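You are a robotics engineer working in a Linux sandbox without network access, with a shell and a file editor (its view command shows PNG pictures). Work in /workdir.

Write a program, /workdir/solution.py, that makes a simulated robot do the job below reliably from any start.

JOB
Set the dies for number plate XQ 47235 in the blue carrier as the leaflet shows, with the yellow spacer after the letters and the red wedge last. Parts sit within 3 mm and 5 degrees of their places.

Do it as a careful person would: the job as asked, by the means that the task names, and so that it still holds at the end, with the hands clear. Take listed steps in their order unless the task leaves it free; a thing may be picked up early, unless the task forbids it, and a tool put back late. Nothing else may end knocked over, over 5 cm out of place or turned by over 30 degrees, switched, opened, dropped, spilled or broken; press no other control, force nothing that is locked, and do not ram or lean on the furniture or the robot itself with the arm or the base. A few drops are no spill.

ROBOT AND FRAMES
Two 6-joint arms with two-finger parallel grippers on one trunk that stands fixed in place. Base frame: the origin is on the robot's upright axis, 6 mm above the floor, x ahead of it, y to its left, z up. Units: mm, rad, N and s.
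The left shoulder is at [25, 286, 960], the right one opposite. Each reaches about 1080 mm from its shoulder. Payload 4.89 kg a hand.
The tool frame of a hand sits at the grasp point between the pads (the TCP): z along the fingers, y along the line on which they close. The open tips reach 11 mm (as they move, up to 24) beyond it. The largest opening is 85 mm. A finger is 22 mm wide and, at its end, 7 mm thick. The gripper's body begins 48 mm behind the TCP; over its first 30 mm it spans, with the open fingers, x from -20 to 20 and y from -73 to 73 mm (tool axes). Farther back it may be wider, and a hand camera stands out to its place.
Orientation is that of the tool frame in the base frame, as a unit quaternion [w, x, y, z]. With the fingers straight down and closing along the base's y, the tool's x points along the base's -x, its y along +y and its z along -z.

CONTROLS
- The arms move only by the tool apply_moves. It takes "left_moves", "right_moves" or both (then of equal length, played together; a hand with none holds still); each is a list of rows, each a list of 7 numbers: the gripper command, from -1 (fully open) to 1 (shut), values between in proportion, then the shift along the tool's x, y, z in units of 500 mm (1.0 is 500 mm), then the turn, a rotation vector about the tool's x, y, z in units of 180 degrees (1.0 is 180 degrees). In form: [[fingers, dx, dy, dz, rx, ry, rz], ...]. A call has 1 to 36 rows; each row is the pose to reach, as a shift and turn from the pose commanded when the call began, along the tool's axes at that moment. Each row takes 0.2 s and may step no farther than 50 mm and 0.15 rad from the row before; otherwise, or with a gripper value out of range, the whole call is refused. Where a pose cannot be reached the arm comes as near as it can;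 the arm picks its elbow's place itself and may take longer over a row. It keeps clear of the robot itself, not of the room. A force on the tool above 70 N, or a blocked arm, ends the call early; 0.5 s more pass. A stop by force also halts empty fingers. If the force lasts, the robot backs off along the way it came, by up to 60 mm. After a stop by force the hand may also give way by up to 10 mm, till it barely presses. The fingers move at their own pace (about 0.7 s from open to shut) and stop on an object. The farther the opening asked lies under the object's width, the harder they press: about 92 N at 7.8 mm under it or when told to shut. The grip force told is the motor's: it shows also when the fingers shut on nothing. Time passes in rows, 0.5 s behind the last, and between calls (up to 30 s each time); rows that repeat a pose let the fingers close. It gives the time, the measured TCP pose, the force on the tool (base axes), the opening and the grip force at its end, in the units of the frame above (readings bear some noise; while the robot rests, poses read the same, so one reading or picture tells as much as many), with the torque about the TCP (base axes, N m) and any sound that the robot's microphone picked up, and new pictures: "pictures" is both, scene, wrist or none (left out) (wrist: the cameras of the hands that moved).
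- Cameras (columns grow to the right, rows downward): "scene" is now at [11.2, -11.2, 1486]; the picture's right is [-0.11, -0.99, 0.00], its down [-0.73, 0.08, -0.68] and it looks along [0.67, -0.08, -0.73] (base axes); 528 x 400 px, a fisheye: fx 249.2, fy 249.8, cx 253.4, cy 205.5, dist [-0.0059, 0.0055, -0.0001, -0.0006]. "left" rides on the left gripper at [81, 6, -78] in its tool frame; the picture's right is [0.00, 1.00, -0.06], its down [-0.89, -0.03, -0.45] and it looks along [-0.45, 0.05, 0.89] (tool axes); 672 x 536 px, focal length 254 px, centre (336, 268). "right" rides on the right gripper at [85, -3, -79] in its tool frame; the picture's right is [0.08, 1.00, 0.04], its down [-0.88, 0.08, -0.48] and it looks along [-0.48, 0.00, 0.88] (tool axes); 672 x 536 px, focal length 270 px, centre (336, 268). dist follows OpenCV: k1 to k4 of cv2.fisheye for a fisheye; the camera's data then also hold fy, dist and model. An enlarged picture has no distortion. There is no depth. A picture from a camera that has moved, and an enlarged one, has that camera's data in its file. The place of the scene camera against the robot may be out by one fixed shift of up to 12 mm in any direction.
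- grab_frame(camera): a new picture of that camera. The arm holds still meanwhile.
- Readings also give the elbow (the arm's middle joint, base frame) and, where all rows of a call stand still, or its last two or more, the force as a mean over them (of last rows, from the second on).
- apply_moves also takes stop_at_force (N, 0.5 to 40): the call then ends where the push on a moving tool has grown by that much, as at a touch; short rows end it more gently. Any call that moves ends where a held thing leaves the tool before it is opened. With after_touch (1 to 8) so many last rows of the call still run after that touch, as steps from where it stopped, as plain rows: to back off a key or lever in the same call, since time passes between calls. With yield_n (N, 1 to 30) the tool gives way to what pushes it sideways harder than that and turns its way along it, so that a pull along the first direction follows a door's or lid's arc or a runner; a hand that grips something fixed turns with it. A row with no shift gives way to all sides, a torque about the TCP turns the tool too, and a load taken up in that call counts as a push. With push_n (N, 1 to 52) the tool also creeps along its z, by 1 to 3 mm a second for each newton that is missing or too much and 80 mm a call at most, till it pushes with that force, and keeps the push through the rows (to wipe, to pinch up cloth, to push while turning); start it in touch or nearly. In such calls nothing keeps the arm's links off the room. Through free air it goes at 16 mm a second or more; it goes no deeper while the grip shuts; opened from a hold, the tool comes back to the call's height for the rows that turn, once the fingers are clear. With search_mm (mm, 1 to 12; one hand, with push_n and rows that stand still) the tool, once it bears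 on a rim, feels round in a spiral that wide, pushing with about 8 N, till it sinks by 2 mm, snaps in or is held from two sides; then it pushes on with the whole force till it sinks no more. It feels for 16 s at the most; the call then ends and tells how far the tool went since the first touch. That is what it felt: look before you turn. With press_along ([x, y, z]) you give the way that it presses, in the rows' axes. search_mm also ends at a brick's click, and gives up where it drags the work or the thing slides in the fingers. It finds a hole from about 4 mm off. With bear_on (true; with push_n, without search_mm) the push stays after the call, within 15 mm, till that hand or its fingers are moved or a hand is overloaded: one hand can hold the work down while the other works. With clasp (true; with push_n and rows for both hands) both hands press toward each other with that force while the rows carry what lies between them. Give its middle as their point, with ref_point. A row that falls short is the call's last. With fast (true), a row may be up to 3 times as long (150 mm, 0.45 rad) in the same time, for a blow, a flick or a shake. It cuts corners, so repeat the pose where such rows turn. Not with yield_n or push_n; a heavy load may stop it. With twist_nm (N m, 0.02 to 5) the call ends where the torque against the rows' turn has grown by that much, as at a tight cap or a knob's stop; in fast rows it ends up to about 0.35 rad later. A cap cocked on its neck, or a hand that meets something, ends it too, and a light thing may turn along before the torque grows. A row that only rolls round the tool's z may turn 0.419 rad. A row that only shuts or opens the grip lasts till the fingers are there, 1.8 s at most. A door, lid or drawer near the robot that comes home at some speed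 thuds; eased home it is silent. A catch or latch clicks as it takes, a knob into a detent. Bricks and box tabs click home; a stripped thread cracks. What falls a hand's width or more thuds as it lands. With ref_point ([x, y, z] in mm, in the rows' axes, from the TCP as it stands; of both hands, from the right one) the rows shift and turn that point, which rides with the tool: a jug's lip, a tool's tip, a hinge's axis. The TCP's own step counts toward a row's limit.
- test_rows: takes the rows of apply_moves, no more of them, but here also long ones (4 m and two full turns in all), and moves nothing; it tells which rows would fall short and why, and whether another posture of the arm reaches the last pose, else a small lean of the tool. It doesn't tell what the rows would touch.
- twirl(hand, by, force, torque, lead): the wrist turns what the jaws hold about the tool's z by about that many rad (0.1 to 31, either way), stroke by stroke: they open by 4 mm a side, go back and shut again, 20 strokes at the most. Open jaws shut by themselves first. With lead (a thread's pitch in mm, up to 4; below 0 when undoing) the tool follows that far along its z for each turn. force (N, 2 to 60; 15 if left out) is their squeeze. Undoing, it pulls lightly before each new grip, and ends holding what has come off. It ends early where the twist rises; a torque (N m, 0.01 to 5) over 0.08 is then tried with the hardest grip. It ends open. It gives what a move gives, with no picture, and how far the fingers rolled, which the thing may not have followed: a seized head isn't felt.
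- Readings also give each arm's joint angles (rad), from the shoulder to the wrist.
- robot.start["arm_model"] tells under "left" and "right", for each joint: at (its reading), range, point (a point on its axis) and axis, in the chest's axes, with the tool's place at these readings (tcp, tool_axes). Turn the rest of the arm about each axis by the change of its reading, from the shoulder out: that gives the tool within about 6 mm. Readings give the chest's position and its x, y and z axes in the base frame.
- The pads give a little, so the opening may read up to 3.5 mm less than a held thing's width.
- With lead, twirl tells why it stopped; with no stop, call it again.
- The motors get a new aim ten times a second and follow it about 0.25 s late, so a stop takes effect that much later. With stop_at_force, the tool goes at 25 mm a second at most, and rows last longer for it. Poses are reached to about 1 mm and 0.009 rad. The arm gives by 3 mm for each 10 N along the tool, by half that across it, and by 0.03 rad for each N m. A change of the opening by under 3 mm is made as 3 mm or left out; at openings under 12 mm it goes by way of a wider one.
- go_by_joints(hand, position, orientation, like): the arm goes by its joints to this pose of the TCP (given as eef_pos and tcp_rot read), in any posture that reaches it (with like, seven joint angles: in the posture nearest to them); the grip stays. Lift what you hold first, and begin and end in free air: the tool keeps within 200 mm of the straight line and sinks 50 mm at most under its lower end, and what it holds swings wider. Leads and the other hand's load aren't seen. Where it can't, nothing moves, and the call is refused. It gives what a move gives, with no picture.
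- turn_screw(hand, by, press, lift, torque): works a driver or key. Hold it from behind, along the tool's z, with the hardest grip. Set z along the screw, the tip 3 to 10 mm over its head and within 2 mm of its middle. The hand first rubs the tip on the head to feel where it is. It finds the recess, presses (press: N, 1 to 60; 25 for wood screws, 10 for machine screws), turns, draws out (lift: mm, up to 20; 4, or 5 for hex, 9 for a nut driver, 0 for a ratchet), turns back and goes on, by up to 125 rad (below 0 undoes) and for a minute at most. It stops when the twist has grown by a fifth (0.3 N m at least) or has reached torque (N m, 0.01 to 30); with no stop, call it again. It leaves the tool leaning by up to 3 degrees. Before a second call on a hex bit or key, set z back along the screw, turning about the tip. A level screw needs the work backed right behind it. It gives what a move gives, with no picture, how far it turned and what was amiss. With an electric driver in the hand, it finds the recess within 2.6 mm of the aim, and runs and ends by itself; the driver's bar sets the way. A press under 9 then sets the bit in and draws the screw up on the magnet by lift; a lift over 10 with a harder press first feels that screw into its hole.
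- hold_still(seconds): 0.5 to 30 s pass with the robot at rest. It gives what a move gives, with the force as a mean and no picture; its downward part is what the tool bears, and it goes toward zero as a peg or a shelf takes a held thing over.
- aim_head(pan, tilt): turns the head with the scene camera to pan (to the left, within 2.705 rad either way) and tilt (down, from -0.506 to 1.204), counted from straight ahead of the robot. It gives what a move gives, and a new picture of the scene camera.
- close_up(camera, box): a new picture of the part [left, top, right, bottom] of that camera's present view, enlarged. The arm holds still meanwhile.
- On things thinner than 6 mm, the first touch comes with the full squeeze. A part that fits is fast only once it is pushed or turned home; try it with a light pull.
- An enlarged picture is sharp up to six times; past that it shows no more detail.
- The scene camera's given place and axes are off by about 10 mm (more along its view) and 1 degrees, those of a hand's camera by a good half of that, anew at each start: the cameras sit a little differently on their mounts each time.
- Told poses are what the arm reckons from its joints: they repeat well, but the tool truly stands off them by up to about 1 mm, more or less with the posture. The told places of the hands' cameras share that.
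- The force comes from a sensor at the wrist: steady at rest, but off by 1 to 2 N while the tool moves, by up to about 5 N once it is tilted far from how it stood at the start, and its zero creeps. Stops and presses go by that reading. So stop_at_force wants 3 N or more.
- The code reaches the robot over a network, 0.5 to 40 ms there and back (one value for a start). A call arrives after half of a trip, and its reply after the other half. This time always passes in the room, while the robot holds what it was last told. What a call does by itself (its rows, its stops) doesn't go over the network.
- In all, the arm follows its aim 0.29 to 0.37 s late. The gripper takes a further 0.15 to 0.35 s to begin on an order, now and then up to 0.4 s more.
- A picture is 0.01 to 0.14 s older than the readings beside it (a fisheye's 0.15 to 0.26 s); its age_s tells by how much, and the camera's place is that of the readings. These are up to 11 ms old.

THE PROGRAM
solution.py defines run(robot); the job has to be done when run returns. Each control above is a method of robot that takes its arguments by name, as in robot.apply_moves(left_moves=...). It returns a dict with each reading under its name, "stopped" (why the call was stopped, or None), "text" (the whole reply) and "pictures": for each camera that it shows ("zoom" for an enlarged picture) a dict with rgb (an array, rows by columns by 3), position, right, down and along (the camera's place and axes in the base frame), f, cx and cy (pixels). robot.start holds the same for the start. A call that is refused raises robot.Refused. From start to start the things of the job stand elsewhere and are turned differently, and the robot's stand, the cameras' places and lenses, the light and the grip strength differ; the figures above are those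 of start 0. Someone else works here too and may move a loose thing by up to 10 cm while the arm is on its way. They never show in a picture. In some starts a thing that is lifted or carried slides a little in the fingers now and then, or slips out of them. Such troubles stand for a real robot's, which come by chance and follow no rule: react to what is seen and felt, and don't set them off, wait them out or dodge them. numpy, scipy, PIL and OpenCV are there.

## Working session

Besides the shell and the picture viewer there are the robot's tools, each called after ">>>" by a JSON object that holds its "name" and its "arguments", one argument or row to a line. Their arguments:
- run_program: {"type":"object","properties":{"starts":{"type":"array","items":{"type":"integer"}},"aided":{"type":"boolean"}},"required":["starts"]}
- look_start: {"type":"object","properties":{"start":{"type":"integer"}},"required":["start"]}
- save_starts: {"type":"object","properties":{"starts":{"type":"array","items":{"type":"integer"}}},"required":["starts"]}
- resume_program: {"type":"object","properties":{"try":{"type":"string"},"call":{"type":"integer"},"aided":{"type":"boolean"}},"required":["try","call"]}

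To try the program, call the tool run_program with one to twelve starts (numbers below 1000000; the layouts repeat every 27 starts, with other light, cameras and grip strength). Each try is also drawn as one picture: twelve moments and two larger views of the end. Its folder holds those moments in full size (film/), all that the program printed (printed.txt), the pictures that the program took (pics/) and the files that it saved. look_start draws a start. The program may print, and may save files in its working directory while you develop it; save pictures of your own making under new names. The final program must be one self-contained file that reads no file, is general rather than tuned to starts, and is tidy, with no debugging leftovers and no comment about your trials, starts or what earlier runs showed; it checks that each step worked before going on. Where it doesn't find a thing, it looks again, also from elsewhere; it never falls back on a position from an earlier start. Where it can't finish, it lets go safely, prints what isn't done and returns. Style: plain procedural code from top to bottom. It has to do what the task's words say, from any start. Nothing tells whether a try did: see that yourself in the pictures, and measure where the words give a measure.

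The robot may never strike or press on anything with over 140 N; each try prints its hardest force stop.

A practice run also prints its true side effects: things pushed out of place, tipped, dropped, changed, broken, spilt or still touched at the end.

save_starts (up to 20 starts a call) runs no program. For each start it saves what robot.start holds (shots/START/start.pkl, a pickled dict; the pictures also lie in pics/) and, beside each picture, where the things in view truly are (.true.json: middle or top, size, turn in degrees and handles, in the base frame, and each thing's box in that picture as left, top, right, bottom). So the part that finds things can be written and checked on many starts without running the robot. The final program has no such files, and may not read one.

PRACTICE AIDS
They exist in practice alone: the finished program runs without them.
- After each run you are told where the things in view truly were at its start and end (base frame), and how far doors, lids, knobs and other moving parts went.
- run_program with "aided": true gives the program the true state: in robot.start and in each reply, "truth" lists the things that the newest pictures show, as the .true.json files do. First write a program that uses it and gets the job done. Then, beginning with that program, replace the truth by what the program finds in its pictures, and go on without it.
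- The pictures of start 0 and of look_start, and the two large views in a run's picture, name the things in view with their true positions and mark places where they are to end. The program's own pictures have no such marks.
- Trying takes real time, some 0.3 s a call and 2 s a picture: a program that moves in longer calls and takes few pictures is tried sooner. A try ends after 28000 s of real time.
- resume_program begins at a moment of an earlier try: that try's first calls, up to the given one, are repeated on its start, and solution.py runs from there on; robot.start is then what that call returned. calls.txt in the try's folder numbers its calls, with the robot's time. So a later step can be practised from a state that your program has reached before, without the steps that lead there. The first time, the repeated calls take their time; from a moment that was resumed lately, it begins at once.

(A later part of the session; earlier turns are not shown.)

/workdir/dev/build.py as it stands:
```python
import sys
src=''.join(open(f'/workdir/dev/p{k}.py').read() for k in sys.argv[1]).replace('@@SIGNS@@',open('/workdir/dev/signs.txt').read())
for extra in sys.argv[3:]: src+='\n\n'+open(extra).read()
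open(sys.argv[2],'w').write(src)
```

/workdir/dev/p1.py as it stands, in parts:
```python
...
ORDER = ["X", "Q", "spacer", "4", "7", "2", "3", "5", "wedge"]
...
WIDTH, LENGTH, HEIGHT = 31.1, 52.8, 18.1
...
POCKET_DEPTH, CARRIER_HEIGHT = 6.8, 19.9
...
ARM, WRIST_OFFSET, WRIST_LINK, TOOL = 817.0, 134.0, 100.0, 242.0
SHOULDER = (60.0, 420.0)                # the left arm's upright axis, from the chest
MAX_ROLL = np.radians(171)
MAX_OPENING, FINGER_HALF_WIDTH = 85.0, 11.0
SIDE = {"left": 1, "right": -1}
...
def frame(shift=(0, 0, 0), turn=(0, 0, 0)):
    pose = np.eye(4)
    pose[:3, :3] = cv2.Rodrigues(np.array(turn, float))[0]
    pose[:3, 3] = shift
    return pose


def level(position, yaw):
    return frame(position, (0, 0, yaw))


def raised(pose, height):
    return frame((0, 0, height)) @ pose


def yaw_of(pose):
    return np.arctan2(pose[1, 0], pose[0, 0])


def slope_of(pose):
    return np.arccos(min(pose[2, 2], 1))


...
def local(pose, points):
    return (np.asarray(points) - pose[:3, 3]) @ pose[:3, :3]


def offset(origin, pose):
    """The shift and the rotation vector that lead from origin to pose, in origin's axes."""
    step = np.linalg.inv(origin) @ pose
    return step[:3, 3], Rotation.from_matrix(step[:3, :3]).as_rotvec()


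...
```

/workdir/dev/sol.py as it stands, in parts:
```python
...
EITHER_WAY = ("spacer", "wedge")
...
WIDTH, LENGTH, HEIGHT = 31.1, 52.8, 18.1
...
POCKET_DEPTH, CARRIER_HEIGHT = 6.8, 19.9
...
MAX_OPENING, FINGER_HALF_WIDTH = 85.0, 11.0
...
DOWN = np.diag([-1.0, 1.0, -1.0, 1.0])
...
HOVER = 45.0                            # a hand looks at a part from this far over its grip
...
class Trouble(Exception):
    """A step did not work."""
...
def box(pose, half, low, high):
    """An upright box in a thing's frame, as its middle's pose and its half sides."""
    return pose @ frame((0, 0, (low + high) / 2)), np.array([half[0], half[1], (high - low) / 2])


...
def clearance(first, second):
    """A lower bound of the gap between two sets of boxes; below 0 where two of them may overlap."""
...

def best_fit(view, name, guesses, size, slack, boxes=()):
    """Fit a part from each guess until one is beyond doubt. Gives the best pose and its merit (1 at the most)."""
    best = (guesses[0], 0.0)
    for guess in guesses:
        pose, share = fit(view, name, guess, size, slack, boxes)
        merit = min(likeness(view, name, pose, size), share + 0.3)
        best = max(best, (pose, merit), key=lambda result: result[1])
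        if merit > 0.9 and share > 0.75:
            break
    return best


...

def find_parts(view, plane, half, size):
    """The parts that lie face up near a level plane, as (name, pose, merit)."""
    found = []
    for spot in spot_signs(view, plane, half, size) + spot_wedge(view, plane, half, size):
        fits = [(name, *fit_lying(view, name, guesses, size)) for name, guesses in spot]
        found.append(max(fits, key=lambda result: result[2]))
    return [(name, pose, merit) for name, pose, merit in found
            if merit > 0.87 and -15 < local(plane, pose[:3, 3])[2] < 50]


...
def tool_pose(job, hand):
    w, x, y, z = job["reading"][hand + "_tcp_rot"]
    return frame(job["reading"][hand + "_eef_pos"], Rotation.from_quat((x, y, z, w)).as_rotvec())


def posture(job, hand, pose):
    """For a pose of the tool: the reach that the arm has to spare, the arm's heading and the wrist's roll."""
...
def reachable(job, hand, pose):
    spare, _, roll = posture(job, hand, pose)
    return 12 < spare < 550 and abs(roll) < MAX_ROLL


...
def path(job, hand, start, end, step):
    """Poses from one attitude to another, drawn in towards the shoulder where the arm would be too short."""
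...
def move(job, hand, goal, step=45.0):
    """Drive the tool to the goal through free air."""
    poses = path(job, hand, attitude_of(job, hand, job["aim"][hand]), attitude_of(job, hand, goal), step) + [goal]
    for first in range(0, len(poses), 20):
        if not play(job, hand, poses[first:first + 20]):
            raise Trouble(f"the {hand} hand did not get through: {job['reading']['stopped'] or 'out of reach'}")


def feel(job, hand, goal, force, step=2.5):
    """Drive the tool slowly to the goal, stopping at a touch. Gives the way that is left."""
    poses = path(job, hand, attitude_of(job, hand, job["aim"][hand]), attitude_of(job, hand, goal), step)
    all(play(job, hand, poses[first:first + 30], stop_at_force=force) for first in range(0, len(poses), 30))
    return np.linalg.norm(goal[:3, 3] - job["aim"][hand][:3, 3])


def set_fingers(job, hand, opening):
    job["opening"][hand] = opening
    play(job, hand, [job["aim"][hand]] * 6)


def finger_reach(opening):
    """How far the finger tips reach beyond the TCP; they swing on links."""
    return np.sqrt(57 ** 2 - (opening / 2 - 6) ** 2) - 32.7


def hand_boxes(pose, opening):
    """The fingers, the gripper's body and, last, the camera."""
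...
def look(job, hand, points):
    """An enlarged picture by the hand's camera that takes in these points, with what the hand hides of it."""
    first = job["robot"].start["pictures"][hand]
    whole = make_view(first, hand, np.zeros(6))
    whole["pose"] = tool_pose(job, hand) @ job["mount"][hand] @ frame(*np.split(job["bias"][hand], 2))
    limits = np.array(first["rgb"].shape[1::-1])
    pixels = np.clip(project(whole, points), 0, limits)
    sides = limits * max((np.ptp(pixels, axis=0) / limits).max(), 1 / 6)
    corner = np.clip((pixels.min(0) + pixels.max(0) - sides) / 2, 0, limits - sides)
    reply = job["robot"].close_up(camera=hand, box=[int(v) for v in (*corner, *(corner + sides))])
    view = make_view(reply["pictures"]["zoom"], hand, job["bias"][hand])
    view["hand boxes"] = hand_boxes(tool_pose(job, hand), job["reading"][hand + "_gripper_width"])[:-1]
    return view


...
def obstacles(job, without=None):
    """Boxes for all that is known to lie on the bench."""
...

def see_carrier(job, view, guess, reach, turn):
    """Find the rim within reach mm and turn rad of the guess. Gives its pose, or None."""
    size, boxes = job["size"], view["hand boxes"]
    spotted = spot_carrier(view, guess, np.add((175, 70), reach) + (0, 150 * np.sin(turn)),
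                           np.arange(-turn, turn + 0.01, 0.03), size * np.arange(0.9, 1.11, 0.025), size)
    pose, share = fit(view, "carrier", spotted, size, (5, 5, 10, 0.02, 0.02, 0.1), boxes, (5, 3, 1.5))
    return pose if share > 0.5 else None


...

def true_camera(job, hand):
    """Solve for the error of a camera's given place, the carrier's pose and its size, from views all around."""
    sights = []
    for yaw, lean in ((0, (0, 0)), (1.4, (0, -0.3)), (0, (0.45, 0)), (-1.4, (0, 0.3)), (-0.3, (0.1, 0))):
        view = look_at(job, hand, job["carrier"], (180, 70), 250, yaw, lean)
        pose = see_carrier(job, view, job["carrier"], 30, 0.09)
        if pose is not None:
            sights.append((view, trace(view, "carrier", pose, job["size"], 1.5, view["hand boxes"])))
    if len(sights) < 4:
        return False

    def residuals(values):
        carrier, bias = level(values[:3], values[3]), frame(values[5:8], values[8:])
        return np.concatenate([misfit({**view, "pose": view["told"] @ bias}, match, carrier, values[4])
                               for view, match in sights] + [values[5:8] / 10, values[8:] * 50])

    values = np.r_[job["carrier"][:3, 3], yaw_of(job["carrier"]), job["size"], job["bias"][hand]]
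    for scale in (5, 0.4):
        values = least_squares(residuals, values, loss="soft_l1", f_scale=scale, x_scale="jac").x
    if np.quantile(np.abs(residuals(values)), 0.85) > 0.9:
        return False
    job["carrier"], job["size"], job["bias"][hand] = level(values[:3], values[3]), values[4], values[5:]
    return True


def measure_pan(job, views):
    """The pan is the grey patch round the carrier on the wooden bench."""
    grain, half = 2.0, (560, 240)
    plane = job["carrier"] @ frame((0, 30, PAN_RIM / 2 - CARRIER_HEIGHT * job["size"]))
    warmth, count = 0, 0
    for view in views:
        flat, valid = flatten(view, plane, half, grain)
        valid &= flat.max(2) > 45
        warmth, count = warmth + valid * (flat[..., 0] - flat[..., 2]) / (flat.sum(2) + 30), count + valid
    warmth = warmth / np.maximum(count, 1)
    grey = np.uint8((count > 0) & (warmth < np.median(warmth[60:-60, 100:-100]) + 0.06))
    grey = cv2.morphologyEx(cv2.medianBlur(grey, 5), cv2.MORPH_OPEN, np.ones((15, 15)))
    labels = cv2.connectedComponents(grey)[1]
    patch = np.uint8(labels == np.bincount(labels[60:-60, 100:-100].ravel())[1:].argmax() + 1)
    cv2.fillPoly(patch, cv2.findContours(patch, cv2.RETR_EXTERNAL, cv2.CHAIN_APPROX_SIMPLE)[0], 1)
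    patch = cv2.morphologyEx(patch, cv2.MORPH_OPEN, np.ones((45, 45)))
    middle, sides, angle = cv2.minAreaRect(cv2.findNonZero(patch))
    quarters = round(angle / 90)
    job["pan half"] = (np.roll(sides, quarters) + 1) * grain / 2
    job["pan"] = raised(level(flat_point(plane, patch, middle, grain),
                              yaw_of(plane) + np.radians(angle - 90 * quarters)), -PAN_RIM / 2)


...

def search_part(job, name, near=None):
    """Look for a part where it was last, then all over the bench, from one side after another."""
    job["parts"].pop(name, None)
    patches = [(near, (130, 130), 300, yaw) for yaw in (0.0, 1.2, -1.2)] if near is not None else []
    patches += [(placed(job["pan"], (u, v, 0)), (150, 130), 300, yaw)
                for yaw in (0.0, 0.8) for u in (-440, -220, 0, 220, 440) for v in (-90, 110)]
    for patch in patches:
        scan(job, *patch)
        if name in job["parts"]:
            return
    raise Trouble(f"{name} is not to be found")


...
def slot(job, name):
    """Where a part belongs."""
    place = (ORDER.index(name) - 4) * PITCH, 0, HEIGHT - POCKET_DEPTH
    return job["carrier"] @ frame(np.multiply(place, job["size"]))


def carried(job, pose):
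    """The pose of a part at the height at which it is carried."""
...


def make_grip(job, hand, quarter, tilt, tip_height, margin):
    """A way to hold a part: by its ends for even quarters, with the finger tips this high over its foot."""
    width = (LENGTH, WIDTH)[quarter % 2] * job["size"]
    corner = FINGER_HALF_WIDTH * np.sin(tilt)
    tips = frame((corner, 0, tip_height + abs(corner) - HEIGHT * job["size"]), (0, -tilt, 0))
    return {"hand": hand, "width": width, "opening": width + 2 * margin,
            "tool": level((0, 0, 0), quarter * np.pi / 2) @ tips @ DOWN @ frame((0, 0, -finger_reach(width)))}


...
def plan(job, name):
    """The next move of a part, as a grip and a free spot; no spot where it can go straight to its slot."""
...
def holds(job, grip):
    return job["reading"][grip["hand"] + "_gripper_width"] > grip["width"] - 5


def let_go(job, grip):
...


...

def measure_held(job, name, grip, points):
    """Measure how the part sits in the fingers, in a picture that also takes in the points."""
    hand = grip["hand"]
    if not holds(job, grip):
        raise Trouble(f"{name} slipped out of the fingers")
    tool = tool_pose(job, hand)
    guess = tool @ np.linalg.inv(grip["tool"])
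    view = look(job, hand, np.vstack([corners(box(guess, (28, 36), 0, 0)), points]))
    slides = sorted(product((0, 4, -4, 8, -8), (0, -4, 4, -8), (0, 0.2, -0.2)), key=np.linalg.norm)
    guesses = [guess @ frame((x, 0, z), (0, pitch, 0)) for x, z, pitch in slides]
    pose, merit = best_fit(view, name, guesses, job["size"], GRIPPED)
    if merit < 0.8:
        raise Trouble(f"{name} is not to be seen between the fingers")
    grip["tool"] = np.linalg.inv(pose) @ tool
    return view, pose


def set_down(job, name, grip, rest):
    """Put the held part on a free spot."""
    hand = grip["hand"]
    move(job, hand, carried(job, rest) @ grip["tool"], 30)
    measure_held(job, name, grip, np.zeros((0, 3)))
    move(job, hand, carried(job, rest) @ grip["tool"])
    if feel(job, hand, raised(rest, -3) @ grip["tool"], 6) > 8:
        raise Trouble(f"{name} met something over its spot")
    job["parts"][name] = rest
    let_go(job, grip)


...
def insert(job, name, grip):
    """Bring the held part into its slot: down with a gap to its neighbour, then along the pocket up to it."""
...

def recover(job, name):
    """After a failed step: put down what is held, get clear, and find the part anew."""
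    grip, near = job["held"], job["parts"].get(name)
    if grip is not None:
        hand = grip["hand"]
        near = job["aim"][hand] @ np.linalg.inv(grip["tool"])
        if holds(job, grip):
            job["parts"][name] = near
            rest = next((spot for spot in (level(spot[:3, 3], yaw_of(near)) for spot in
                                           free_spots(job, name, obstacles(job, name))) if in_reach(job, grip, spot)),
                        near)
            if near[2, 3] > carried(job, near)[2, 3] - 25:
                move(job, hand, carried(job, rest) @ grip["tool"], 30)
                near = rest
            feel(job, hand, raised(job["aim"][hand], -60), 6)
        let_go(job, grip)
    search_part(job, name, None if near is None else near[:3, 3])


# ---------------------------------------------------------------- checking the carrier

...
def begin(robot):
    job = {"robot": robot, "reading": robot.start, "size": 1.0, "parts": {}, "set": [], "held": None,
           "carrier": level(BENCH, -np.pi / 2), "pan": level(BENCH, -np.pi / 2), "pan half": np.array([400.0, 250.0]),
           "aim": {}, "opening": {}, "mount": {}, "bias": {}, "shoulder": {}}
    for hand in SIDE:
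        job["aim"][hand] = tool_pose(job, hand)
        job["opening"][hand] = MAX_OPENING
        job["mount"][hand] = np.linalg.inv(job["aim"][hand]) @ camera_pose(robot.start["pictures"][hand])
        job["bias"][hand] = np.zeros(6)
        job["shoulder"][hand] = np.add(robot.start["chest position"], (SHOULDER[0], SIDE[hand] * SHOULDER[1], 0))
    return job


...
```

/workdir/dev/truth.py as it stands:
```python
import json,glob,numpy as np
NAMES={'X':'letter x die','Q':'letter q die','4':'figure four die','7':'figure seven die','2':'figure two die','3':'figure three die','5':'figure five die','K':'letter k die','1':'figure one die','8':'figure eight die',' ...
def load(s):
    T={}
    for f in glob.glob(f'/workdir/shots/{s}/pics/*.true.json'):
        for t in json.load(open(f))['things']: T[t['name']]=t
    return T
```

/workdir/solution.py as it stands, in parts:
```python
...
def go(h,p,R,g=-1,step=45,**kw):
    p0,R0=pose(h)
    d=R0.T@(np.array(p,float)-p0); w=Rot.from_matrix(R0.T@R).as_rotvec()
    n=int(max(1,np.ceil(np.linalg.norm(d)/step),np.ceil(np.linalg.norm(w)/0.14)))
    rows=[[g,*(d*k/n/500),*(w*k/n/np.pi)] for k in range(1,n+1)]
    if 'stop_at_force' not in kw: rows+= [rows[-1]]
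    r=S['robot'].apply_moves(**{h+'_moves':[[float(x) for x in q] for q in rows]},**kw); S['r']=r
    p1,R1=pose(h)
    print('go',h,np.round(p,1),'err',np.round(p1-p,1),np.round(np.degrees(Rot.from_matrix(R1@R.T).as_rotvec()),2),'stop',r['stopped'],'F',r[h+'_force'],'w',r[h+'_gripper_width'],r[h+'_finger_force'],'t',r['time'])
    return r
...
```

```bash
cd /workdir; python3 - <<'E'
p=open('/workdir/dev/p1.py').read()
p=p.replace('''SHOULDER = (60.0, 420.0)                # the left arm's upright axis, from the chest
''','')
open('/workdir/dev/p1.py','w').write(p)
p=open('/workdir/dev/p5.py').read()
p=p.replace('''(SHOULDER[0], SIDE[hand] * SHOULDER[1], 0))''','''robot.start["arm_model"][hand]["point"][0])''')
open('/workdir/dev/p5.py','w').write(p)
E
cat > dev/t3.py <<'E'
import pickle,sys,time
sys.path.insert(0,'/workdir/dev')
from sol import *
from truth import *
np.set_printoptions(suppress=True,precision=0)
def make(s):
    class R: start=pickle.load(open(f'/workdir/shots/{s}/start.pkl','rb'))
    job=begin(R); T=load(s)
    if 'die carrier' not in T: return None
    c=T['die carrier']; job['size']=size=c['size'][0]/309
    job['carrier']=level((*c['centre'][:2],c['foot_top_z'][0]+CARRIER_HEIGHT*size),np.radians(c['yaw']))
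    job['pan']=job['carrier']@frame((0,29,-CARRIER_HEIGHT*size)); job['pan half']=np.array(T['die pan']['size'][:2])/2 if 'die pan' in T else np.array([410,163.])
    for n,t in NAMES.items():
        if t in T:
            z=job['pan'][2,3]-(5 if T[t]['foot_top_z'][0]<c['foot_top_z'][0]-2 else 0)
            job['parts'][n]=level((*T[t]['centre'][:2],z+HEIGHT*size),np.radians(T[t]['yaw']))
    for n,uv in (('8',(220,38)),('K',(-220,-42)),('1',(-220,39))):
        job['parts'].setdefault(n,job['pan']@frame((uv[0],uv[1]-29,HEIGHT*size)))
    return job
def desc(g):
    t=g['tool']; return f"{g['hand'][0]} w{g['width']:.0f} m{(g['opening']-g['width'])/2:.0f} tilt{np.degrees(np.arcsin(-t[2,0])):.0f} c{g['cost']:.1f}"
if __name__=='__main__':
  for s in map(int,sys.argv[1:]):
    job=make(s)
    if job is None: print(s,'no carrier');continue
    out=[];t0=time.time()
    for n in ORDER:
        if n not in job['parts']: out.append(n+':?');continue
        try:
            g,rest=plan(job,n); d=n+':'+desc(g)
            if rest is not None:
                d+=f" from{local(job['carrier'],job['parts'][n][:3,3])} RELAY{local(job['carrier'],rest[:3,3])[:2]}"
                job['parts'][n]=rest; g,r2=plan(job,n); d+=' '+desc(g); assert r2 is None
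            out.append(d)
        except Trouble as e: out.append(f'{n}: FAIL {job["parts"][n][:3,3]} {local(job["carrier"],job["parts"][n][:3,3])}')
        job['parts'][n]=slot(job,n)
    print(s,job['carrier'][:3,3],'%.1fs'%(time.time()-t0)); print('   '+'\n   '.join(o for o in out if 'RELAY' in o or 'FAIL' in o)); print('  ',' | '.join(o for o in out if not('RELAY' in o or 'FAIL' in o)))
E
python3 dev/build.py 12345 dev/sol.py; timeout 500 python3 dev/t3.py $(seq 0 19)
```

```text
0 [764.  70. 759.] 0.2s
   
   X:l w53 m6 tilt-0 c-3.7 | Q:l w53 m6 tilt-0 c-4.0 | spacer:r w53 m6 tilt-0 c-3.6 | 4:l w53 m6 tilt-0 c-4.3 | 7:l w53 m6 tilt-0 c-4.3 | 2:r w53 m6 tilt-0 c-4.3 | 3:r w53 m6 tilt-0 c-4.0 | 5:l w53 m6 tilt-0 c-3.5 | wedge:r w53 m6 tilt-0 c-4.3
1 [ 875. -153.  756.] 0.7s
   Q:l w53 m6 tilt-0 c-5.3 from[-290.   -4.   -2.] RELAY[-286.  -33.] r w53 m6 tilt-22 c-0.8
   spacer: FAIL [1005.   30.  754.] [-196.  110.   -2.]
   5:l w53 m6 tilt-40 c-0.2 from[-288.  125.   -2.] RELAY[ -1. -93.] r w53 m6 tilt-0 c-4.3
   X:r w53 m6 tilt-8 c-2.9 | 4:r w53 m6 tilt-0 c-4.3 | 7:r w53 m6 tilt-8 c-2.6 | 2:r w53 m6 tilt-0 c-4.3 | 3:r w53 m6 tilt-0 c-3.6 | wedge:r w53 m6 tilt-0 c-3.8
2 [812. -82. 760.] 0.2s
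   
   X:r w53 m6 tilt-0 c-3.0 | Q:l w53 m6 tilt15 c-1.8 | spacer:r w53 m6 tilt-0 c-4.3 | 4:l w53 m6 tilt-0 c-4.3 | 7:l w53 m6 tilt-0 c-4.0 | 2:r w53 m6 tilt-0 c-4.3 | 3:r w53 m6 tilt-0 c-3.7 | 5:l w53 m6 tilt-22 c-1.3 | wedge:r w53 m6 tilt-0 c-3.8
3 [864. 158. 758.] 23.7s
   Q: FAIL [1031.  -46.  756.] [223. 141.  -2.]
   spacer: FAIL [ 903. -132.  756.] [293.   3.  -2.]
   wedge:l w55 m6 tilt-40 c-0.1 from[132. 115.  -2.] RELAY[124.  97.] l w55 m6 tilt-22 c-0.7
   X:l w55 m6 tilt-0 c-3.5 | 4:l w55 m6 tilt-0 c-3.6 | 7:l w55 m6 tilt-22 c-0.8 | 2:l w55 m6 tilt-0 c-3.6 | 3:l w55 m6 tilt-0 c-4.2 | 5:l w55 m6 tilt-0 c-4.2
4 [794.  64. 759.] 0.2s
   
   X:l w53 m6 tilt-0 c-4.3 | Q:l w53 m6 tilt-0 c-3.9 | spacer:l w53 m6 tilt-0 c-4.3 | 4:r w53 m6 tilt-0 c-4.3 | 7:r w53 m6 tilt-0 c-3.5 | 2:r w53 m6 tilt-0 c-3.6 | 3:l w53 m6 tilt-0 c-4.3 | 5:r w53 m6 tilt-0 c-4.2 | wedge:l w53 m6 tilt-0 c-4.3
5 [806.   5. 760.] 0.4s
   spacer:r w31 m7 tilt-0 c-5.2 from[181. 101.  -2.] RELAY[136.  87.] r w52 m4 tilt-0 c-0.9
   X:r w52 m6 tilt-8 c-2.8 | Q:l w52 m6 tilt-0 c-4.4 | 4:l w52 m6 tilt-0 c-3.6 | 7:r w52 m6 tilt-0 c-4.4 | 2:l w52 m6 tilt-0 c-4.4 | 3:l w52 m6 tilt-0 c-3.9 | 5:l w52 m6 tilt-22 c-0.9 | wedge:r w52 m6 tilt-0 c-4.0
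6 no carrier
7 [765. 100. 768.] 0.2s
   
   X:l w55 m6 tilt-0 c-4.2 | Q:l w55 m6 tilt-0 c-4.2 | spacer:r w55 m6 tilt-8 c-3.2 | 4:l w55 m6 tilt-0 c-4.0 | 7:l w55 m6 tilt-8 c-2.4 | 2:r w55 m6 tilt-0 c-4.2 | 3:l w55 m6 tilt-0 c-4.2 | 5:r w55 m6 tilt-0 c-3.6 | wedge:r w55 m6 tilt-0 c-3.4
8 [791. -37. 773.] 0.4s
   3:l w52 m6 tilt10 c-2.8 from[-453.  192.   -7.] RELAY[-275.   46.] l w52 m6 tilt-0 c-4.3
   X:r w52 m6 tilt-0 c-3.9 | Q:l w52 m6 tilt-0 c-4.0 | spacer:l w52 m6 tilt-0 c-4.3 | 4:l w52 m6 tilt-0 c-4.3 | 7:r w52 m6 tilt-0 c-4.3 | 2:r w52 m6 tilt-0 c-4.3 | 5:r w52 m6 tilt-0 c-4.3 | wedge:r w52 m6 tilt8 c-2.7
9 no carrier
10 [821. 147. 767.] 0.6s
   Q:l w31 m7 tilt-0 c-5.9 from[-435.  -38.   -7.] RELAY[-365.  -44.] l w53 m6 tilt-0 c-2.9
   2:r w31 m7 tilt-20 c-2.7 from[181. 116.  -2.] RELAY[145.  91.] l w53 m4 tilt15 c-0.2
   5:r w53 m6 tilt10 c-3.9 from[260. 114.  -2.] RELAY[205. -29.] r w53 m6 tilt-0 c-4.3
   X:l w53 m6 tilt-15 c-1.8 | spacer:l w53 m6 tilt-0 c-4.3 | 4:l w53 m6 tilt-0 c-4.3 | 7:l w53 m6 tilt-8 c-2.7 | 3:l w53 m6 tilt-0 c-4.3 | wedge:l w53 m6 tilt-0 c-4.3
11 [776.  42. 762.] 0.2s
   
   X:l w52 m7 tilt-0 c-4.4 | Q:r w52 m7 tilt-0 c-4.4 | spacer:r w52 m7 tilt-0 c-3.7 | 4:r w52 m7 tilt-0 c-4.4 | 7:l w52 m7 tilt-0 c-4.4 | 2:r w52 m7 tilt-0 c-4.4 | 3:l w52 m7 tilt-0 c-3.9 | 5:l w52 m7 tilt-0 c-3.5 | wedge:r w52 m7 tilt-0 c-3.8
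12 [792.  19. 770.] 0.2s
   
   X:l w53 m6 tilt-0 c-4.3 | Q:l w53 m6 tilt-0 c-4.3 | spacer:l w53 m6 tilt-0 c-4.3 | 4:r w53 m6 tilt-0 c-4.3 | 7:r w53 m6 tilt8 c-2.5 | 2:l w53 m6 tilt-0 c-4.3 | 3:l w53 m6 tilt-0 c-3.6 | 5:r w53 m6 tilt-0 c-3.8 | wedge:r w53 m6 tilt-0 c-3.7
13 [763. -37. 757.] 0.2s
   
   X:r w55 m6 tilt-0 c-4.2 | Q:l w55 m6 tilt-0 c-4.2 | spacer:l w55 m6 tilt-0 c-3.6 | 4:r w55 m6 tilt-0 c-3.7 | 7:r w55 m6 tilt-0 c-4.2 | 2:l w55 m6 tilt-0 c-4.2 | 3:r w55 m6 tilt-0 c-4.2 | 5:r w55 m6 tilt-0 c-4.2 | wedge:l w55 m6 tilt-0 c-3.9
14 [801. -33. 766.] 0.3s
   5:l w56 m6 tilt-0 c-5.7 from[-466.  149.   -7.] RELAY[-278.   20.] l w56 m6 tilt15 c-2.3
   X:r w56 m6 tilt-0 c-3.8 | Q:l w56 m6 tilt-0 c-4.2 | spacer:r w56 m6 tilt-0 c-4.2 | 4:r w56 m6 tilt-0 c-4.2 | 7:l w56 m6 tilt-0 c-4.2 | 2:l w56 m6 tilt-0 c-3.6 | 3:l w56 m6 tilt8 c-2.9 | wedge:r w56 m6 tilt-0 c-3.5
15 [847.  60. 774.] 0.4s
   Q:r w52 m6 tilt-20 c-2.6 from[ 83. 102.  -2.] RELAY[-125.  -89.] l w52 m6 tilt-0 c-4.4
   X:l w52 m6 tilt-0 c-4.4 | spacer:r w52 m6 tilt-22 c-1.6 | 4:l w52 m6 tilt-0 c-4.4 | 7:r w52 m6 tilt-8 c-3.4 | 2:r w52 m6 tilt-8 c-3.4 | 3:l w52 m6 tilt8 c-2.6 | 5:r w52 m6 tilt-0 c-4.4 | wedge:l w52 m6 tilt-15 c-2.2
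16 [848. -54. 768.] 2.1s
   7:r w32 m6 tilt-0 c-5.9 from[327. -84.  -2.] RELAY[264. -76.] r w54 m6 tilt-0 c-4.3
   3:l w54 m6 tilt-0 c-5.9 from[-356.   48.   -2.] RELAY[-275.   -1.] l w54 m6 tilt-22 c-1.2
   5:l w54 m6 tilt-0 c-5.3 from[-268.   97.   -2.] RELAY[-275.  -16.] r w54 m6 tilt-22 c0.0
   wedge:l w32 m6 tilt-20 c-2.7 from[-69. 111.  -2.] RELAY[-5. 89.] r w54 m4 tilt-15 c0.3
   X:r w54 m6 tilt-8 c-2.7 | Q:l w54 m6 tilt-0 c-4.3 | spacer:r w54 m6 tilt-0 c-4.3 | 4:r w54 m6 tilt-0 c-3.7 | 2:r w54 m6 tilt-0 c-4.3
17 [808. -22. 762.] 0.2s
   
   X:l w55 m6 tilt-0 c-4.2 | Q:r w55 m6 tilt-0 c-3.5 | spacer:l w55 m6 tilt-0 c-3.7 | 4:l w55 m6 tilt-15 c-1.5 | 7:l w55 m6 tilt-0 c-4.2 | 2:r w55 m6 tilt-0 c-4.2 | 3:r w55 m6 tilt-0 c-4.2 | 5:r w55 m6 tilt-0 c-4.2 | wedge:l w55 m6 tilt15 c-1.8
18 [820. 106. 756.] 0.5s
   X:r w54 m7 tilt-0 c-5.9 from[306.  -7.  -2.] RELAY[ 70. -89.] l w54 m7 tilt-0 c-4.3
   Q:r w54 m7 tilt-0 c-5.1 from[339. 109.  -2.] RELAY[ 25. -89.] l w54 m7 tilt-0 c-4.3
   spacer:r w54 m7 tilt-22 c-1.0 | 4:l w54 m7 tilt-0 c-3.6 | 7:l w54 m7 tilt-0 c-3.8 | 2:l w54 m7 tilt-15 c-1.7 | 3:l w54 m7 tilt8 c-2.5 | 5:r w54 m7 tilt-0 c-4.3 | wedge:l w54 m7 tilt-0 c-4.1
19 [771.  23. 774.] 0.2s
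   
   X:l w52 m6 tilt-0 c-4.3 | Q:l w52 m6 tilt-8 c-2.6 | spacer:r w52 m6 tilt-0 c-4.3 | 4:l w52 m6 tilt-0 c-4.3 | 7:l w52 m6 tilt-0 c-4.1 | 2:r w52 m6 tilt-0 c-4.0 | 3:l w52 m6 tilt-0 c-4.3 | 5:r w52 m6 tilt-0 c-4.3 | wedge:r w52 m6 tilt-0 c-3.8
```

```bash
cd /workdir; python3 - <<'E'
p=open('dev/p4.py').read()
a=p.index('def make_grip(')
p=p[:a]+'''def make_grips(job, quarters, tilts, tip_heights):
    """Ways to hold a part, by its ends for even quarters, with the finger tips at these heights over its foot."""
    grips = []
    for hand, quarter, tilt, tip_height, margin in product(SIDE, quarters, np.radians(tilts), tip_heights, (6.5, 3.5)):
        width = (LENGTH, WIDTH)[quarter % 2] * job["size"]
        corner = FINGER_HALF_WIDTH * np.sin(tilt)
        tips = frame((corner, 0, tip_height + abs(corner) - HEIGHT * job["size"]), (0, -tilt, 0))
        tool = level((0, 0, 0), quarter * np.pi / 2) @ tips @ DOWN @ frame((0, 0, -finger_reach(width)))
        grips.append({"hand": hand, "tool": tool, "width": width, "opening": width + 2 * margin,
                      "risk": 7 * abs(tilt) + tip_height / 3 - margin / 2})
    return grips


def in_reach(job, grip, pose):
    return all(reachable(job, grip["hand"], part @ grip["tool"])
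               for part in (carried(job, pose), pose, pose @ frame((0, 0, HOVER))))


def room(grip, pose, boxes):
    return clearance(hand_boxes(pose @ grip["tool"], grip["opening"]), boxes)


def usable(job, grips, pose, boxes):
    """Those grips that reach a part at this pose and have room there, the safest first."""
    grips = [grip for grip in grips if in_reach(job, grip, pose) and room(grip, pose, boxes) > 1.5]
    return sorted(grips, key=lambda grip: grip["risk"] - min(room(grip, pose, boxes), 3)
                  - min(posture(job, grip["hand"], pose @ grip["tool"])[0], 100) / 100)


def slot_for(job, name, grip):
    """The part's pose in its slot, if the hand can bring it there with this grip."""
    poses = [slot(job, name) @ level((0, 0, 0), turn) for turn in ((0, np.pi) if name in EITHER_WAY else (0,))]
    poses = [pose for pose in poses if in_reach(job, grip, pose)]
    return min(poses, key=lambda pose: abs(posture(job, grip["hand"], pose @ grip["tool"])[2]), default=None)


def free_rests(job, near, boxes):
    """Poses at which a part can lie on the pan with room all round, the nearest first."""
    size, rests = job["size"], []
    for u, v in product(*[np.arange(36 - half, half - 35, 20) for half in job["pan half"]]):
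        for turn in np.radians((0, 45, 90, 135)):
            rest = job["pan"] @ level((u, v, HEIGHT * size), turn)
            if clearance([box(rest, (WIDTH / 2 * size + 9, LENGTH / 2 * size + 9), 3 - HEIGHT * size, 9)], boxes) > 1:
                rests += [rest, rest @ level((0, 0, 0), np.pi)]
    return sorted(rests, key=lambda rest: np.linalg.norm(rest[:2, 3] - near[:2, 3]))


def plan(job, name):
    """The next move of a part, as a grip and a pose on the pan; no pose where it can go straight to its slot."""
    pose, boxes = job["parts"][name], obstacles(job, name)
    direct = [grip for grip in make_grips(job, (0, 2), (0, -8, 8, -15, 15, -22), (POCKET_DEPTH * job["size"] + 2,))
              if slot_for(job, name, grip) is not None]
    for grip in usable(job, direct, pose, boxes):
        return grip, None
    grips = usable(job, make_grips(job, range(4), (0, 10, -10, -20, -30, -40, -50), (4, 9, 13)), pose, boxes)
    easy = sorted(direct, key=lambda grip: grip["risk"])[:4]
    rests = free_rests(job, slot(job, name), boxes)
    handy = [rest for rest in rests if any(
        all(in_reach(job, grip, rest @ level((0, 0, 0), turn) + np.pad([[8], [0]], ((0, 2), (3, 0))))
            for turn in (-0.1, 0.1)) and room(grip, rest, boxes) > 2.5 for grip in easy)]
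    for grip, rest in product(grips, handy):
        if in_reach(job, grip, rest) and room(grip, rest, boxes) > 1.5:
            return grip, rest
    raise Trouble(f"no grip takes {name} from where it lies")


'''
p=p.replace("rest @ level((0, 0, 0), turn) + np.pad([[8], [0]], ((0, 2), (3, 0))))","frame((8, 0, 0)) @ rest @ level((0, 0, 0), turn))")
open('dev/p4.py','w').write(p)
E
sed -i "s/c{g\['cost'\]:.1f}/r{g['risk']:.1f}/" dev/t3.py; python3 dev/build.py 12345 dev/sol.py; timeout 550 python3 dev/t3.py 1 3 5 8 10 14 15 16 18
```

```text
1 [ 875. -153.  756.] 3.3s
   Q:l w53 m6 tilt-0 r-1.9 from[-290.   -4.   -2.] RELAY[-90. -82.] r w53 m6 tilt-0 r-0.3
   spacer: FAIL [1005.   30.  754.] [-196.  110.   -2.]
   5:l w53 m6 tilt-40 r3.0 from[-288.  125.   -2.] RELAY[ 90. -82.] r w53 m6 tilt-0 r-0.3
   X:r w53 m6 tilt-8 r0.7 | 4:r w53 m6 tilt-0 r-0.3 | 7:r w53 m6 tilt-8 r0.7 | 2:r w53 m6 tilt-0 r-0.3 | 3:r w53 m6 tilt-0 r-0.3 | wedge:r w53 m6 tilt-0 r-0.3
3 [864. 158. 758.] 3.2s
   Q:r w55 m4 tilt-50 r7.4 from[223. 141.  -2.] RELAY[-100.  -92.] l w55 m6 tilt-0 r-0.2
   spacer:r w55 m6 tilt-0 r-1.9 from[293.   3.  -2.] RELAY[ 20. -92.] l w55 m6 tilt-0 r-0.2
   wedge:l w55 m6 tilt-40 r3.0 from[132. 115.  -2.] RELAY[200. -52.] l w55 m6 tilt8 r0.7
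   X:l w55 m6 tilt-0 r-0.2 | 4:l w55 m6 tilt-0 r-0.2 | 7:l w55 m6 tilt-22 r2.5 | 2:l w55 m6 tilt-0 r-0.2 | 3:l w55 m6 tilt-0 r-0.2 | 5:l w55 m6 tilt-0 r-0.2
5 [806.   5. 760.] 1.5s
   spacer:r w31 m7 tilt-0 r-1.9 from[181. 101.  -2.] RELAY[151.  98.] r w52 m6 tilt-0 r-0.4
   X:r w52 m6 tilt-8 r0.6 | Q:l w52 m6 tilt-0 r-0.4 | 4:l w52 m6 tilt-0 r-0.4 | 7:r w52 m6 tilt-0 r-0.4 | 2:l w52 m6 tilt-0 r-0.4 | 3:l w52 m6 tilt-0 r-0.4 | 5:l w52 m6 tilt-22 r2.3 | wedge:r w52 m6 tilt-0 r-0.4
8 [791. -37. 773.] 1.9s
   3:l w52 m6 tilt10 r-0.7 from[-453.  192.   -7.] RELAY[ 66. -78.] r w52 m6 tilt-0 r-0.3
   X:r w52 m6 tilt-0 r-0.3 | Q:l w52 m6 tilt-0 r-0.3 | spacer:l w52 m6 tilt-0 r-0.3 | 4:l w52 m6 tilt-0 r-0.3 | 7:r w52 m6 tilt-0 r-0.3 | 2:r w52 m6 tilt-0 r-0.3 | 5:r w52 m6 tilt-0 r-0.3 | wedge:r w52 m6 tilt8 r0.6
10 [821. 147. 767.] 3.8s
   Q:l w31 m7 tilt-0 r-1.9 from[-435.  -38.   -7.] RELAY[-94. 102.] l w53 m6 tilt-0 r-0.3
   2:r w31 m7 tilt-20 r0.5 from[181. 116.  -2.] RELAY[206. -38.] l w53 m6 tilt-0 r-0.3
   5:r w53 m6 tilt10 r-0.7 from[260. 114.  -2.] RELAY[ 86. -78.] l w53 m6 tilt-0 r-0.3
   X:l w53 m6 tilt-15 r1.5 | spacer:l w53 m6 tilt-0 r-0.3 | 4:l w53 m6 tilt-0 r-0.3 | 7:l w53 m6 tilt-8 r0.7 | 3:l w53 m6 tilt-0 r-0.3 | wedge:l w53 m6 tilt-0 r-0.3
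14 [801. -33. 766.] 1.5s
   5:l w56 m6 tilt-0 r-1.9 from[-466.  149.   -7.] RELAY[102. -94.] r w56 m6 tilt-0 r-0.2
   X:r w56 m6 tilt-0 r-0.2 | Q:l w56 m6 tilt-0 r-0.2 | spacer:r w56 m6 tilt-0 r-0.2 | 4:r w56 m6 tilt-0 r-0.2 | 7:l w56 m6 tilt-0 r-0.2 | 2:l w56 m6 tilt-0 r-0.2 | 3:l w56 m6 tilt8 r0.8 | wedge:r w56 m6 tilt-0 r-0.2
15 [847.  60. 774.] 1.0s
   Q:r w52 m6 tilt-20 r0.5 from[ 83. 102.  -2.] RELAY[-94. -78.] l w52 m6 tilt-0 r-0.4
   X:l w52 m6 tilt-0 r-0.4 | spacer:r w52 m6 tilt-22 r2.3 | 4:l w52 m6 tilt-0 r-0.4 | 7:r w52 m6 tilt-8 r0.6 | 2:r w52 m6 tilt-8 r0.6 | 3:l w52 m6 tilt8 r0.6 | 5:r w52 m6 tilt-0 r-0.4 | wedge:l w52 m6 tilt-15 r1.5
16 [848. -54. 768.] 5.3s
   7:r w32 m6 tilt-0 r-1.9 from[327. -84.  -2.] RELAY[186. -81.] r w54 m6 tilt-0 r-0.3
   3:l w54 m6 tilt-0 r-1.9 from[-356.   48.   -2.] RELAY[ 66. -80.] r w54 m6 tilt-0 r-0.3
   5:l w54 m6 tilt-0 r-1.9 from[-268.   97.   -2.] RELAY[ 66. -80.] r w54 m6 tilt-0 r-0.3
   wedge:l w32 m6 tilt-30 r1.7 from[-69. 111.  -2.] RELAY[186. -81.] r w54 m6 tilt-0 r-0.3
   X:r w54 m6 tilt-8 r0.7 | Q:l w54 m6 tilt-0 r-0.3 | spacer:r w54 m6 tilt-0 r-0.3 | 4:r w54 m6 tilt-0 r-0.3 | 2:r w54 m6 tilt-0 r-0.3
18 [820. 106. 756.] 2.3s
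   X:r w54 m7 tilt-0 r-1.9 from[306.  -7.  -2.] RELAY[-74. -78.] l w54 m7 tilt-0 r-0.3
   Q:r w54 m7 tilt-0 r-1.9 from[339. 109.  -2.] RELAY[-74. -78.] l w54 m7 tilt-0 r-0.3
   spacer:r w54 m7 tilt-22 r2.4 | 4:l w54 m7 tilt-0 r-0.3 | 7:l w54 m7 tilt-0 r-0.3 | 2:l w54 m7 tilt-15 r1.6 | 3:l w54 m7 tilt8 r0.7 | 5:r w54 m7 tilt-0 r-0.3 | wedge:l w54 m7 tilt-0 r-0.3
```

```bash
cd /workdir; cat > /tmp/a.py <<'E'
import sys;sys.path.insert(0,'/workdir/dev')
from t3 import *
job=make(1)
for n in ('X','Q'): job['parts'][n]=slot(job,n)
pose=job['parts']['spacer'];boxes=obstacles(job,'spacer')
print({n:(p[:2,3],round(np.degrees(yaw_of(p)))) for n,p in job['parts'].items()})
for g in make_grips(job,range(4),(-30,-40,-50,-60),(4,9)):
    if g['opening']-g['width']>10: continue
    ps=[posture(job,g['hand'],p@g['tool']) for p in (carried(job,pose),pose,pose@frame((0,0,HOVER)))]
    if ps[1][0]>-20: print(desc(g),[round(p[0]) for p in ps],round(np.degrees(ps[1][2])),round(room(g,pose,boxes),1))
E
python3 /tmp/a.py
```

```text
{'X': (array([888., -29.]), -96), 'Q': (array([885., -60.]), -96), '4': (array([ 755., -475.]), 30), '7': (array([ 972., -414.]), -112), '2': (array([ 876., -505.]), 75), '3': (array([ 948., -272.]), 11), '5': (array([1029.,  120.]), 10), 'K': (array([854.,  68.]), -96), '1': (array([937.,  59.]), -96), 'spacer': (array([1005.,   30.]), 163), 'wedge': (array([ 914., -607.]), -91), '8': (array([ 890., -376.]), -96)}
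l w53 m4 tilt-30 r3.2 [17, 16, 17] -178 5.3
l w53 m4 tilt-30 r4.9 [17, 16, 17] -178 10.3
l w53 m4 tilt-40 r4.5 [42, 39, 42] -178 4.3
l w53 m4 tilt-40 r6.1 [42, 40, 42] -178 7.5
l w53 m4 tilt-50 r5.7 [58, 52, 58] -178 0.2
l w53 m4 tilt-50 r7.4 [59, 53, 59] -178 2.5
l w53 m4 tilt-60 r6.9 [63, 55, 63] -179 -1.1
l w53 m4 tilt-60 r8.6 [64, 56, 64] -179 0.2
r w53 m4 tilt-50 r5.7 [-14, -19, -14] -150 0.2
r w53 m4 tilt-50 r7.4 [-14, -18, -14] -150 2.5
r w31 m4 tilt-50 r5.7 [-11, -15, -11] 126 4.5
r w31 m4 tilt-50 r7.4 [-11, -14, -11] 126 8.7
r w31 m4 tilt-60 r6.9 [-8, -14, -8] 131 4.4
r w31 m4 tilt-60 r8.6 [-8, -14, -8] 131 8.7
```

```bash
cd /workdir; python3 - <<'E'
p=open('dev/p4.py').read()
p=p.replace('''def make_grips(job, quarters, tilts, tip_heights):
    """Ways to hold a part, by its ends for even quarters, with the finger tips at these heights over its foot."""
    grips = []
    for hand, quarter, tilt, tip_height, margin in product(SIDE, quarters, np.radians(tilts), tip_heights, (6.5, 3.5)):
''','''def make_grips(job, quarters, skews, tilts, tip_heights):
    """Ways to hold a part, by its ends for even quarters, with the finger tips at these heights over its foot."""
    grips = []
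    for hand, quarter, skew, tilt, tip_height, margin in product(SIDE, quarters, np.radians(skews), np.radians(tilts),
                                                                 tip_heights, (6.5, 3.5)):
''')
p=p.replace("quarter * np.pi / 2) @ tips","quarter * np.pi / 2 + skew) @ tips")
p=p.replace('"risk": 7 * abs(tilt) + tip_height','"risk": 7 * abs(tilt) + 40 * abs(skew) + tip_height')
p=p.replace('''    direct = [grip for grip in make_grips(job, (0, 2), (0, -8, 8, -15, 15, -22), (POCKET_DEPTH * job["size"] + 2,))
              if slot_for(job, name, grip) is not None]''','''    direct = make_grips(job, (0, 2), (0,), (0, -8, 8, -15, 15, -22), (POCKET_DEPTH * job["size"] + 2,))
    direct = [grip for grip in direct if slot_for(job, name, grip) is not None]''')
p=p.replace('''    grips = usable(job, make_grips(job, range(4), (0, 10, -10, -20, -30, -40, -50), (4, 9, 13)), pose, boxes)
''','''    grips = make_grips(job, range(4), (0, 9, -9), (0, 10, -10, -20, -30, -40, -50), (4, 9, 13))
''')
p=p.replace("product(grips, handy)","product(usable(job, grips, pose, boxes), handy)")
open('dev/p4.py','w').write(p)
p=open('dev/p1.py').read()
p=p.replace("np.radians(171)","np.radians(172.5)")
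open('dev/p1.py','w').write(p)
p=open('dev/p5.py').read()
a=p.index('def recover(');b=p.index('# ---------------------------------------------------------------- checking the carrier')
p=p[:a]+'''def recover(job, name):
    """After a failed step: put down what is held, get clear, and find the part anew."""
    grip, near = job["held"], job["parts"].get(name)
    if grip is not None:
        hand = grip["hand"]
        near = job["aim"][hand] @ np.linalg.inv(grip["tool"])
        if holds(job, grip) and near[2, 3] > carried(job, near)[2, 3] - 35:
            boxes = obstacles(job, name)
            rests = (rest for rest in free_rests(job, near, boxes)
                     if in_reach(job, grip, rest) and room(grip, rest, boxes) > 1.5)
            move(job, hand, carried(job, near) @ grip["tool"], 10)
            near = next(rests, near)
            move(job, hand, carried(job, near) @ grip["tool"], 30)
        if holds(job, grip):
            feel(job, hand, raised(job["aim"][hand], -60), 6)
        let_go(job, grip)
    search_part(job, name, None if near is None else near[:3, 3])


'''+p[b:]
open('dev/p5.py','w').write(p)
E
cat > dev/dbg.py <<'E'
# ---- development only
import time as _time, traceback as _tb, pickle as _pickle
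np.set_printoptions(suppress=True, precision=1, linewidth=200)
_NAMES={'X':'letter x die','Q':'letter q die','4':'figure four die','7':'figure seven die','2':'figure two die','3':'figure three die','5':'figure five die','K':'letter k die','1':'figure one die','8':'figure eight die','spacer':'seal spacer','wedge':'locking wedge'}
_S={'depth':0,'calls':0,'truth':{}}
def _f(v):
    if isinstance(v,np.ndarray) and v.shape==(4,4):
        return '<%.1f %.1f %.1f y%.1f s%.1f>'%(*v[:3,3],np.degrees(yaw_of(v)),min(np.degrees(slope_of(v)),180-np.degrees(slope_of(v))))
    if isinstance(v,dict):
        if 'robot' in v: return ''
        if 'tool' in v:
            t=v['tool']; return '{%s w%.0f m%.1f tilt%.1f tcp%s}'%(v['hand'],v['width'],(v['opening']-v['width'])/2,np.degrees(np.arcsin(-t[2,0])),t[:3,3])
        if 'rgb' in v: return 'view#%s'%v.get('n')
        return '{..}'
    if isinstance(v,(tuple,list)): return '('+' '.join(_f(x) for x in v[:12])+')'
    if isinstance(v,(float,np.floating)): return '%.2f'%v
    if isinstance(v,np.ndarray) and v.size>12: return '[..]'
    return str(v)
def _log(*a): print('%3d '%_S['calls']+' '*_S['depth']+' '.join(str(x) for x in a),flush=True)
def _wrap(name,before=False,after=None,quiet=(),args=True):
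    fn=globals()[name]
    def w(*a,**k):
        mute=_S.get('mute',0)
        if before and not mute: _log(name,*[_f(x) for x in a])
        _S['depth']+=1
        if quiet: _S['mute']=mute+1
        try: r=fn(*a,**k)
        finally: _S['depth']-=1; _S['mute']=mute
        if not mute and (not before or r is not None or after): _log('=' if before else name,*([_f(x) for x in a[:3]] if args and not before else []),'->',_f(r),after(r,*a) if after else '')
        return r
    globals()[name]=w
def _hand(r,job,hand,*a):
    d=job['reading']; return 'at %s F%s w%.1f/%.0f %s'%(_f(tool_pose(job,hand)),d[hand+'_force'],d[hand+'_gripper_width'],d[hand+'_finger_force'],(d['stopped'] or '')[:90])
_look=look
def look(job,hand,points):
    v=_look(job,hand,points); v['n']=_S['calls']; return v
_play=play
def play(job,hand,poses,**o):
    r=_play(job,hand,poses,**o)
    if not r and not o: _log('  play short',_f(poses[-1]),_hand(r,job,hand),job['reading']['stopped'])
    return r
_wrap('fit',args=False,after=lambda r,v,n,g,*a:'%s view#%s moved %s'%(n,v.get('n'),offset(g,r[0])[0]))
_wrap('best_fit',quiet=True,args=False,after=lambda r,v,n,g,*a:'%s view#%s moved %s'%(n,v.get('n'),offset(g[0],r[0])[0]))
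_wrap('find_parts',quiet=True)
_wrap('see_carrier',quiet=True)
_wrap('true_camera',after=lambda r,job,h:'%s size %.4f bias %s %s'%(_f(job['carrier']),job['size'],job['bias'][h][:3],np.degrees(job['bias'][h][3:]).round(2).tolist()))
_wrap('measure_pan',args=False,after=lambda r,job,v:'%s %s'%(_f(job['pan']),job['pan half']*2))
_wrap('plan');_wrap('feel',after=_hand);_wrap('set_fingers',after=_hand)
_wrap('measure_held',after=lambda r,job,n,g,p:_f(g))
_wrap('seated',quiet=True,after=lambda r,job,v,n:offset(slot(job,n),job['parts'][n])[0] if r else '')
for _n in ('examine','pick','set_down','insert','recover','search_part','inspect'): _wrap(_n,before=True)
class _Robot:
    def __init__(s,r): s.r=r; s.start=r.start; s.Refused=r.Refused
    def __getattr__(s,n):
        def call(**k):
            _S['calls']+=1
            r=getattr(s.r,n)(**k)
            for line in r['text'].split('\n'):
                if 'sound' in line or 'heard' in line: _log('SOUND',line)
            if r.get('truth'):
                for t in (r['truth']['things'] if isinstance(r['truth'],dict) else r['truth']):
                    o=_S['truth'].get(t['name'])
                    if o is None or np.abs(np.subtract(o['centre'],t['centre'])).max()>1.1: _log('   TRUTH',t['name'],t['centre'],t.get('yaw'),t.get('tilt'),t.get('foot_top_z'))
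                    _S['truth'][t['name']]=t
            return r
        return call
_run=run
def run(robot):
    try: _run(_Robot(robot))
    except Exception: print(_tb.format_exc())
E
python3 dev/build.py 12345 dev/sol.py; timeout 550 python3 dev/t3.py 1; python3 dev/build.py 12345 solution.py dev/dbg.py
```

```text
1 [ 875. -153.  756.] 4.0s
   Q:l w53 m6 tilt-0 r-1.9 from[-290.   -4.   -2.] RELAY[-90. -82.] r w53 m6 tilt-0 r-0.3
   spacer:l w53 m6 tilt-30 r8.0 from[-196.  110.   -2.] RELAY[-70. -82.] r w53 m6 tilt-0 r-0.3
   5:l w53 m6 tilt-40 r3.0 from[-288.  125.   -2.] RELAY[ 90. -82.] r w53 m6 tilt-0 r-0.3
   X:r w53 m6 tilt-8 r0.7 | 4:r w53 m6 tilt-0 r-0.3 | 7:r w53 m6 tilt-8 r0.7 | 2:r w53 m6 tilt-0 r-0.3 | 3:r w53 m6 tilt-0 r-0.3 | wedge:r w53 m6 tilt-0 r-0.3
```

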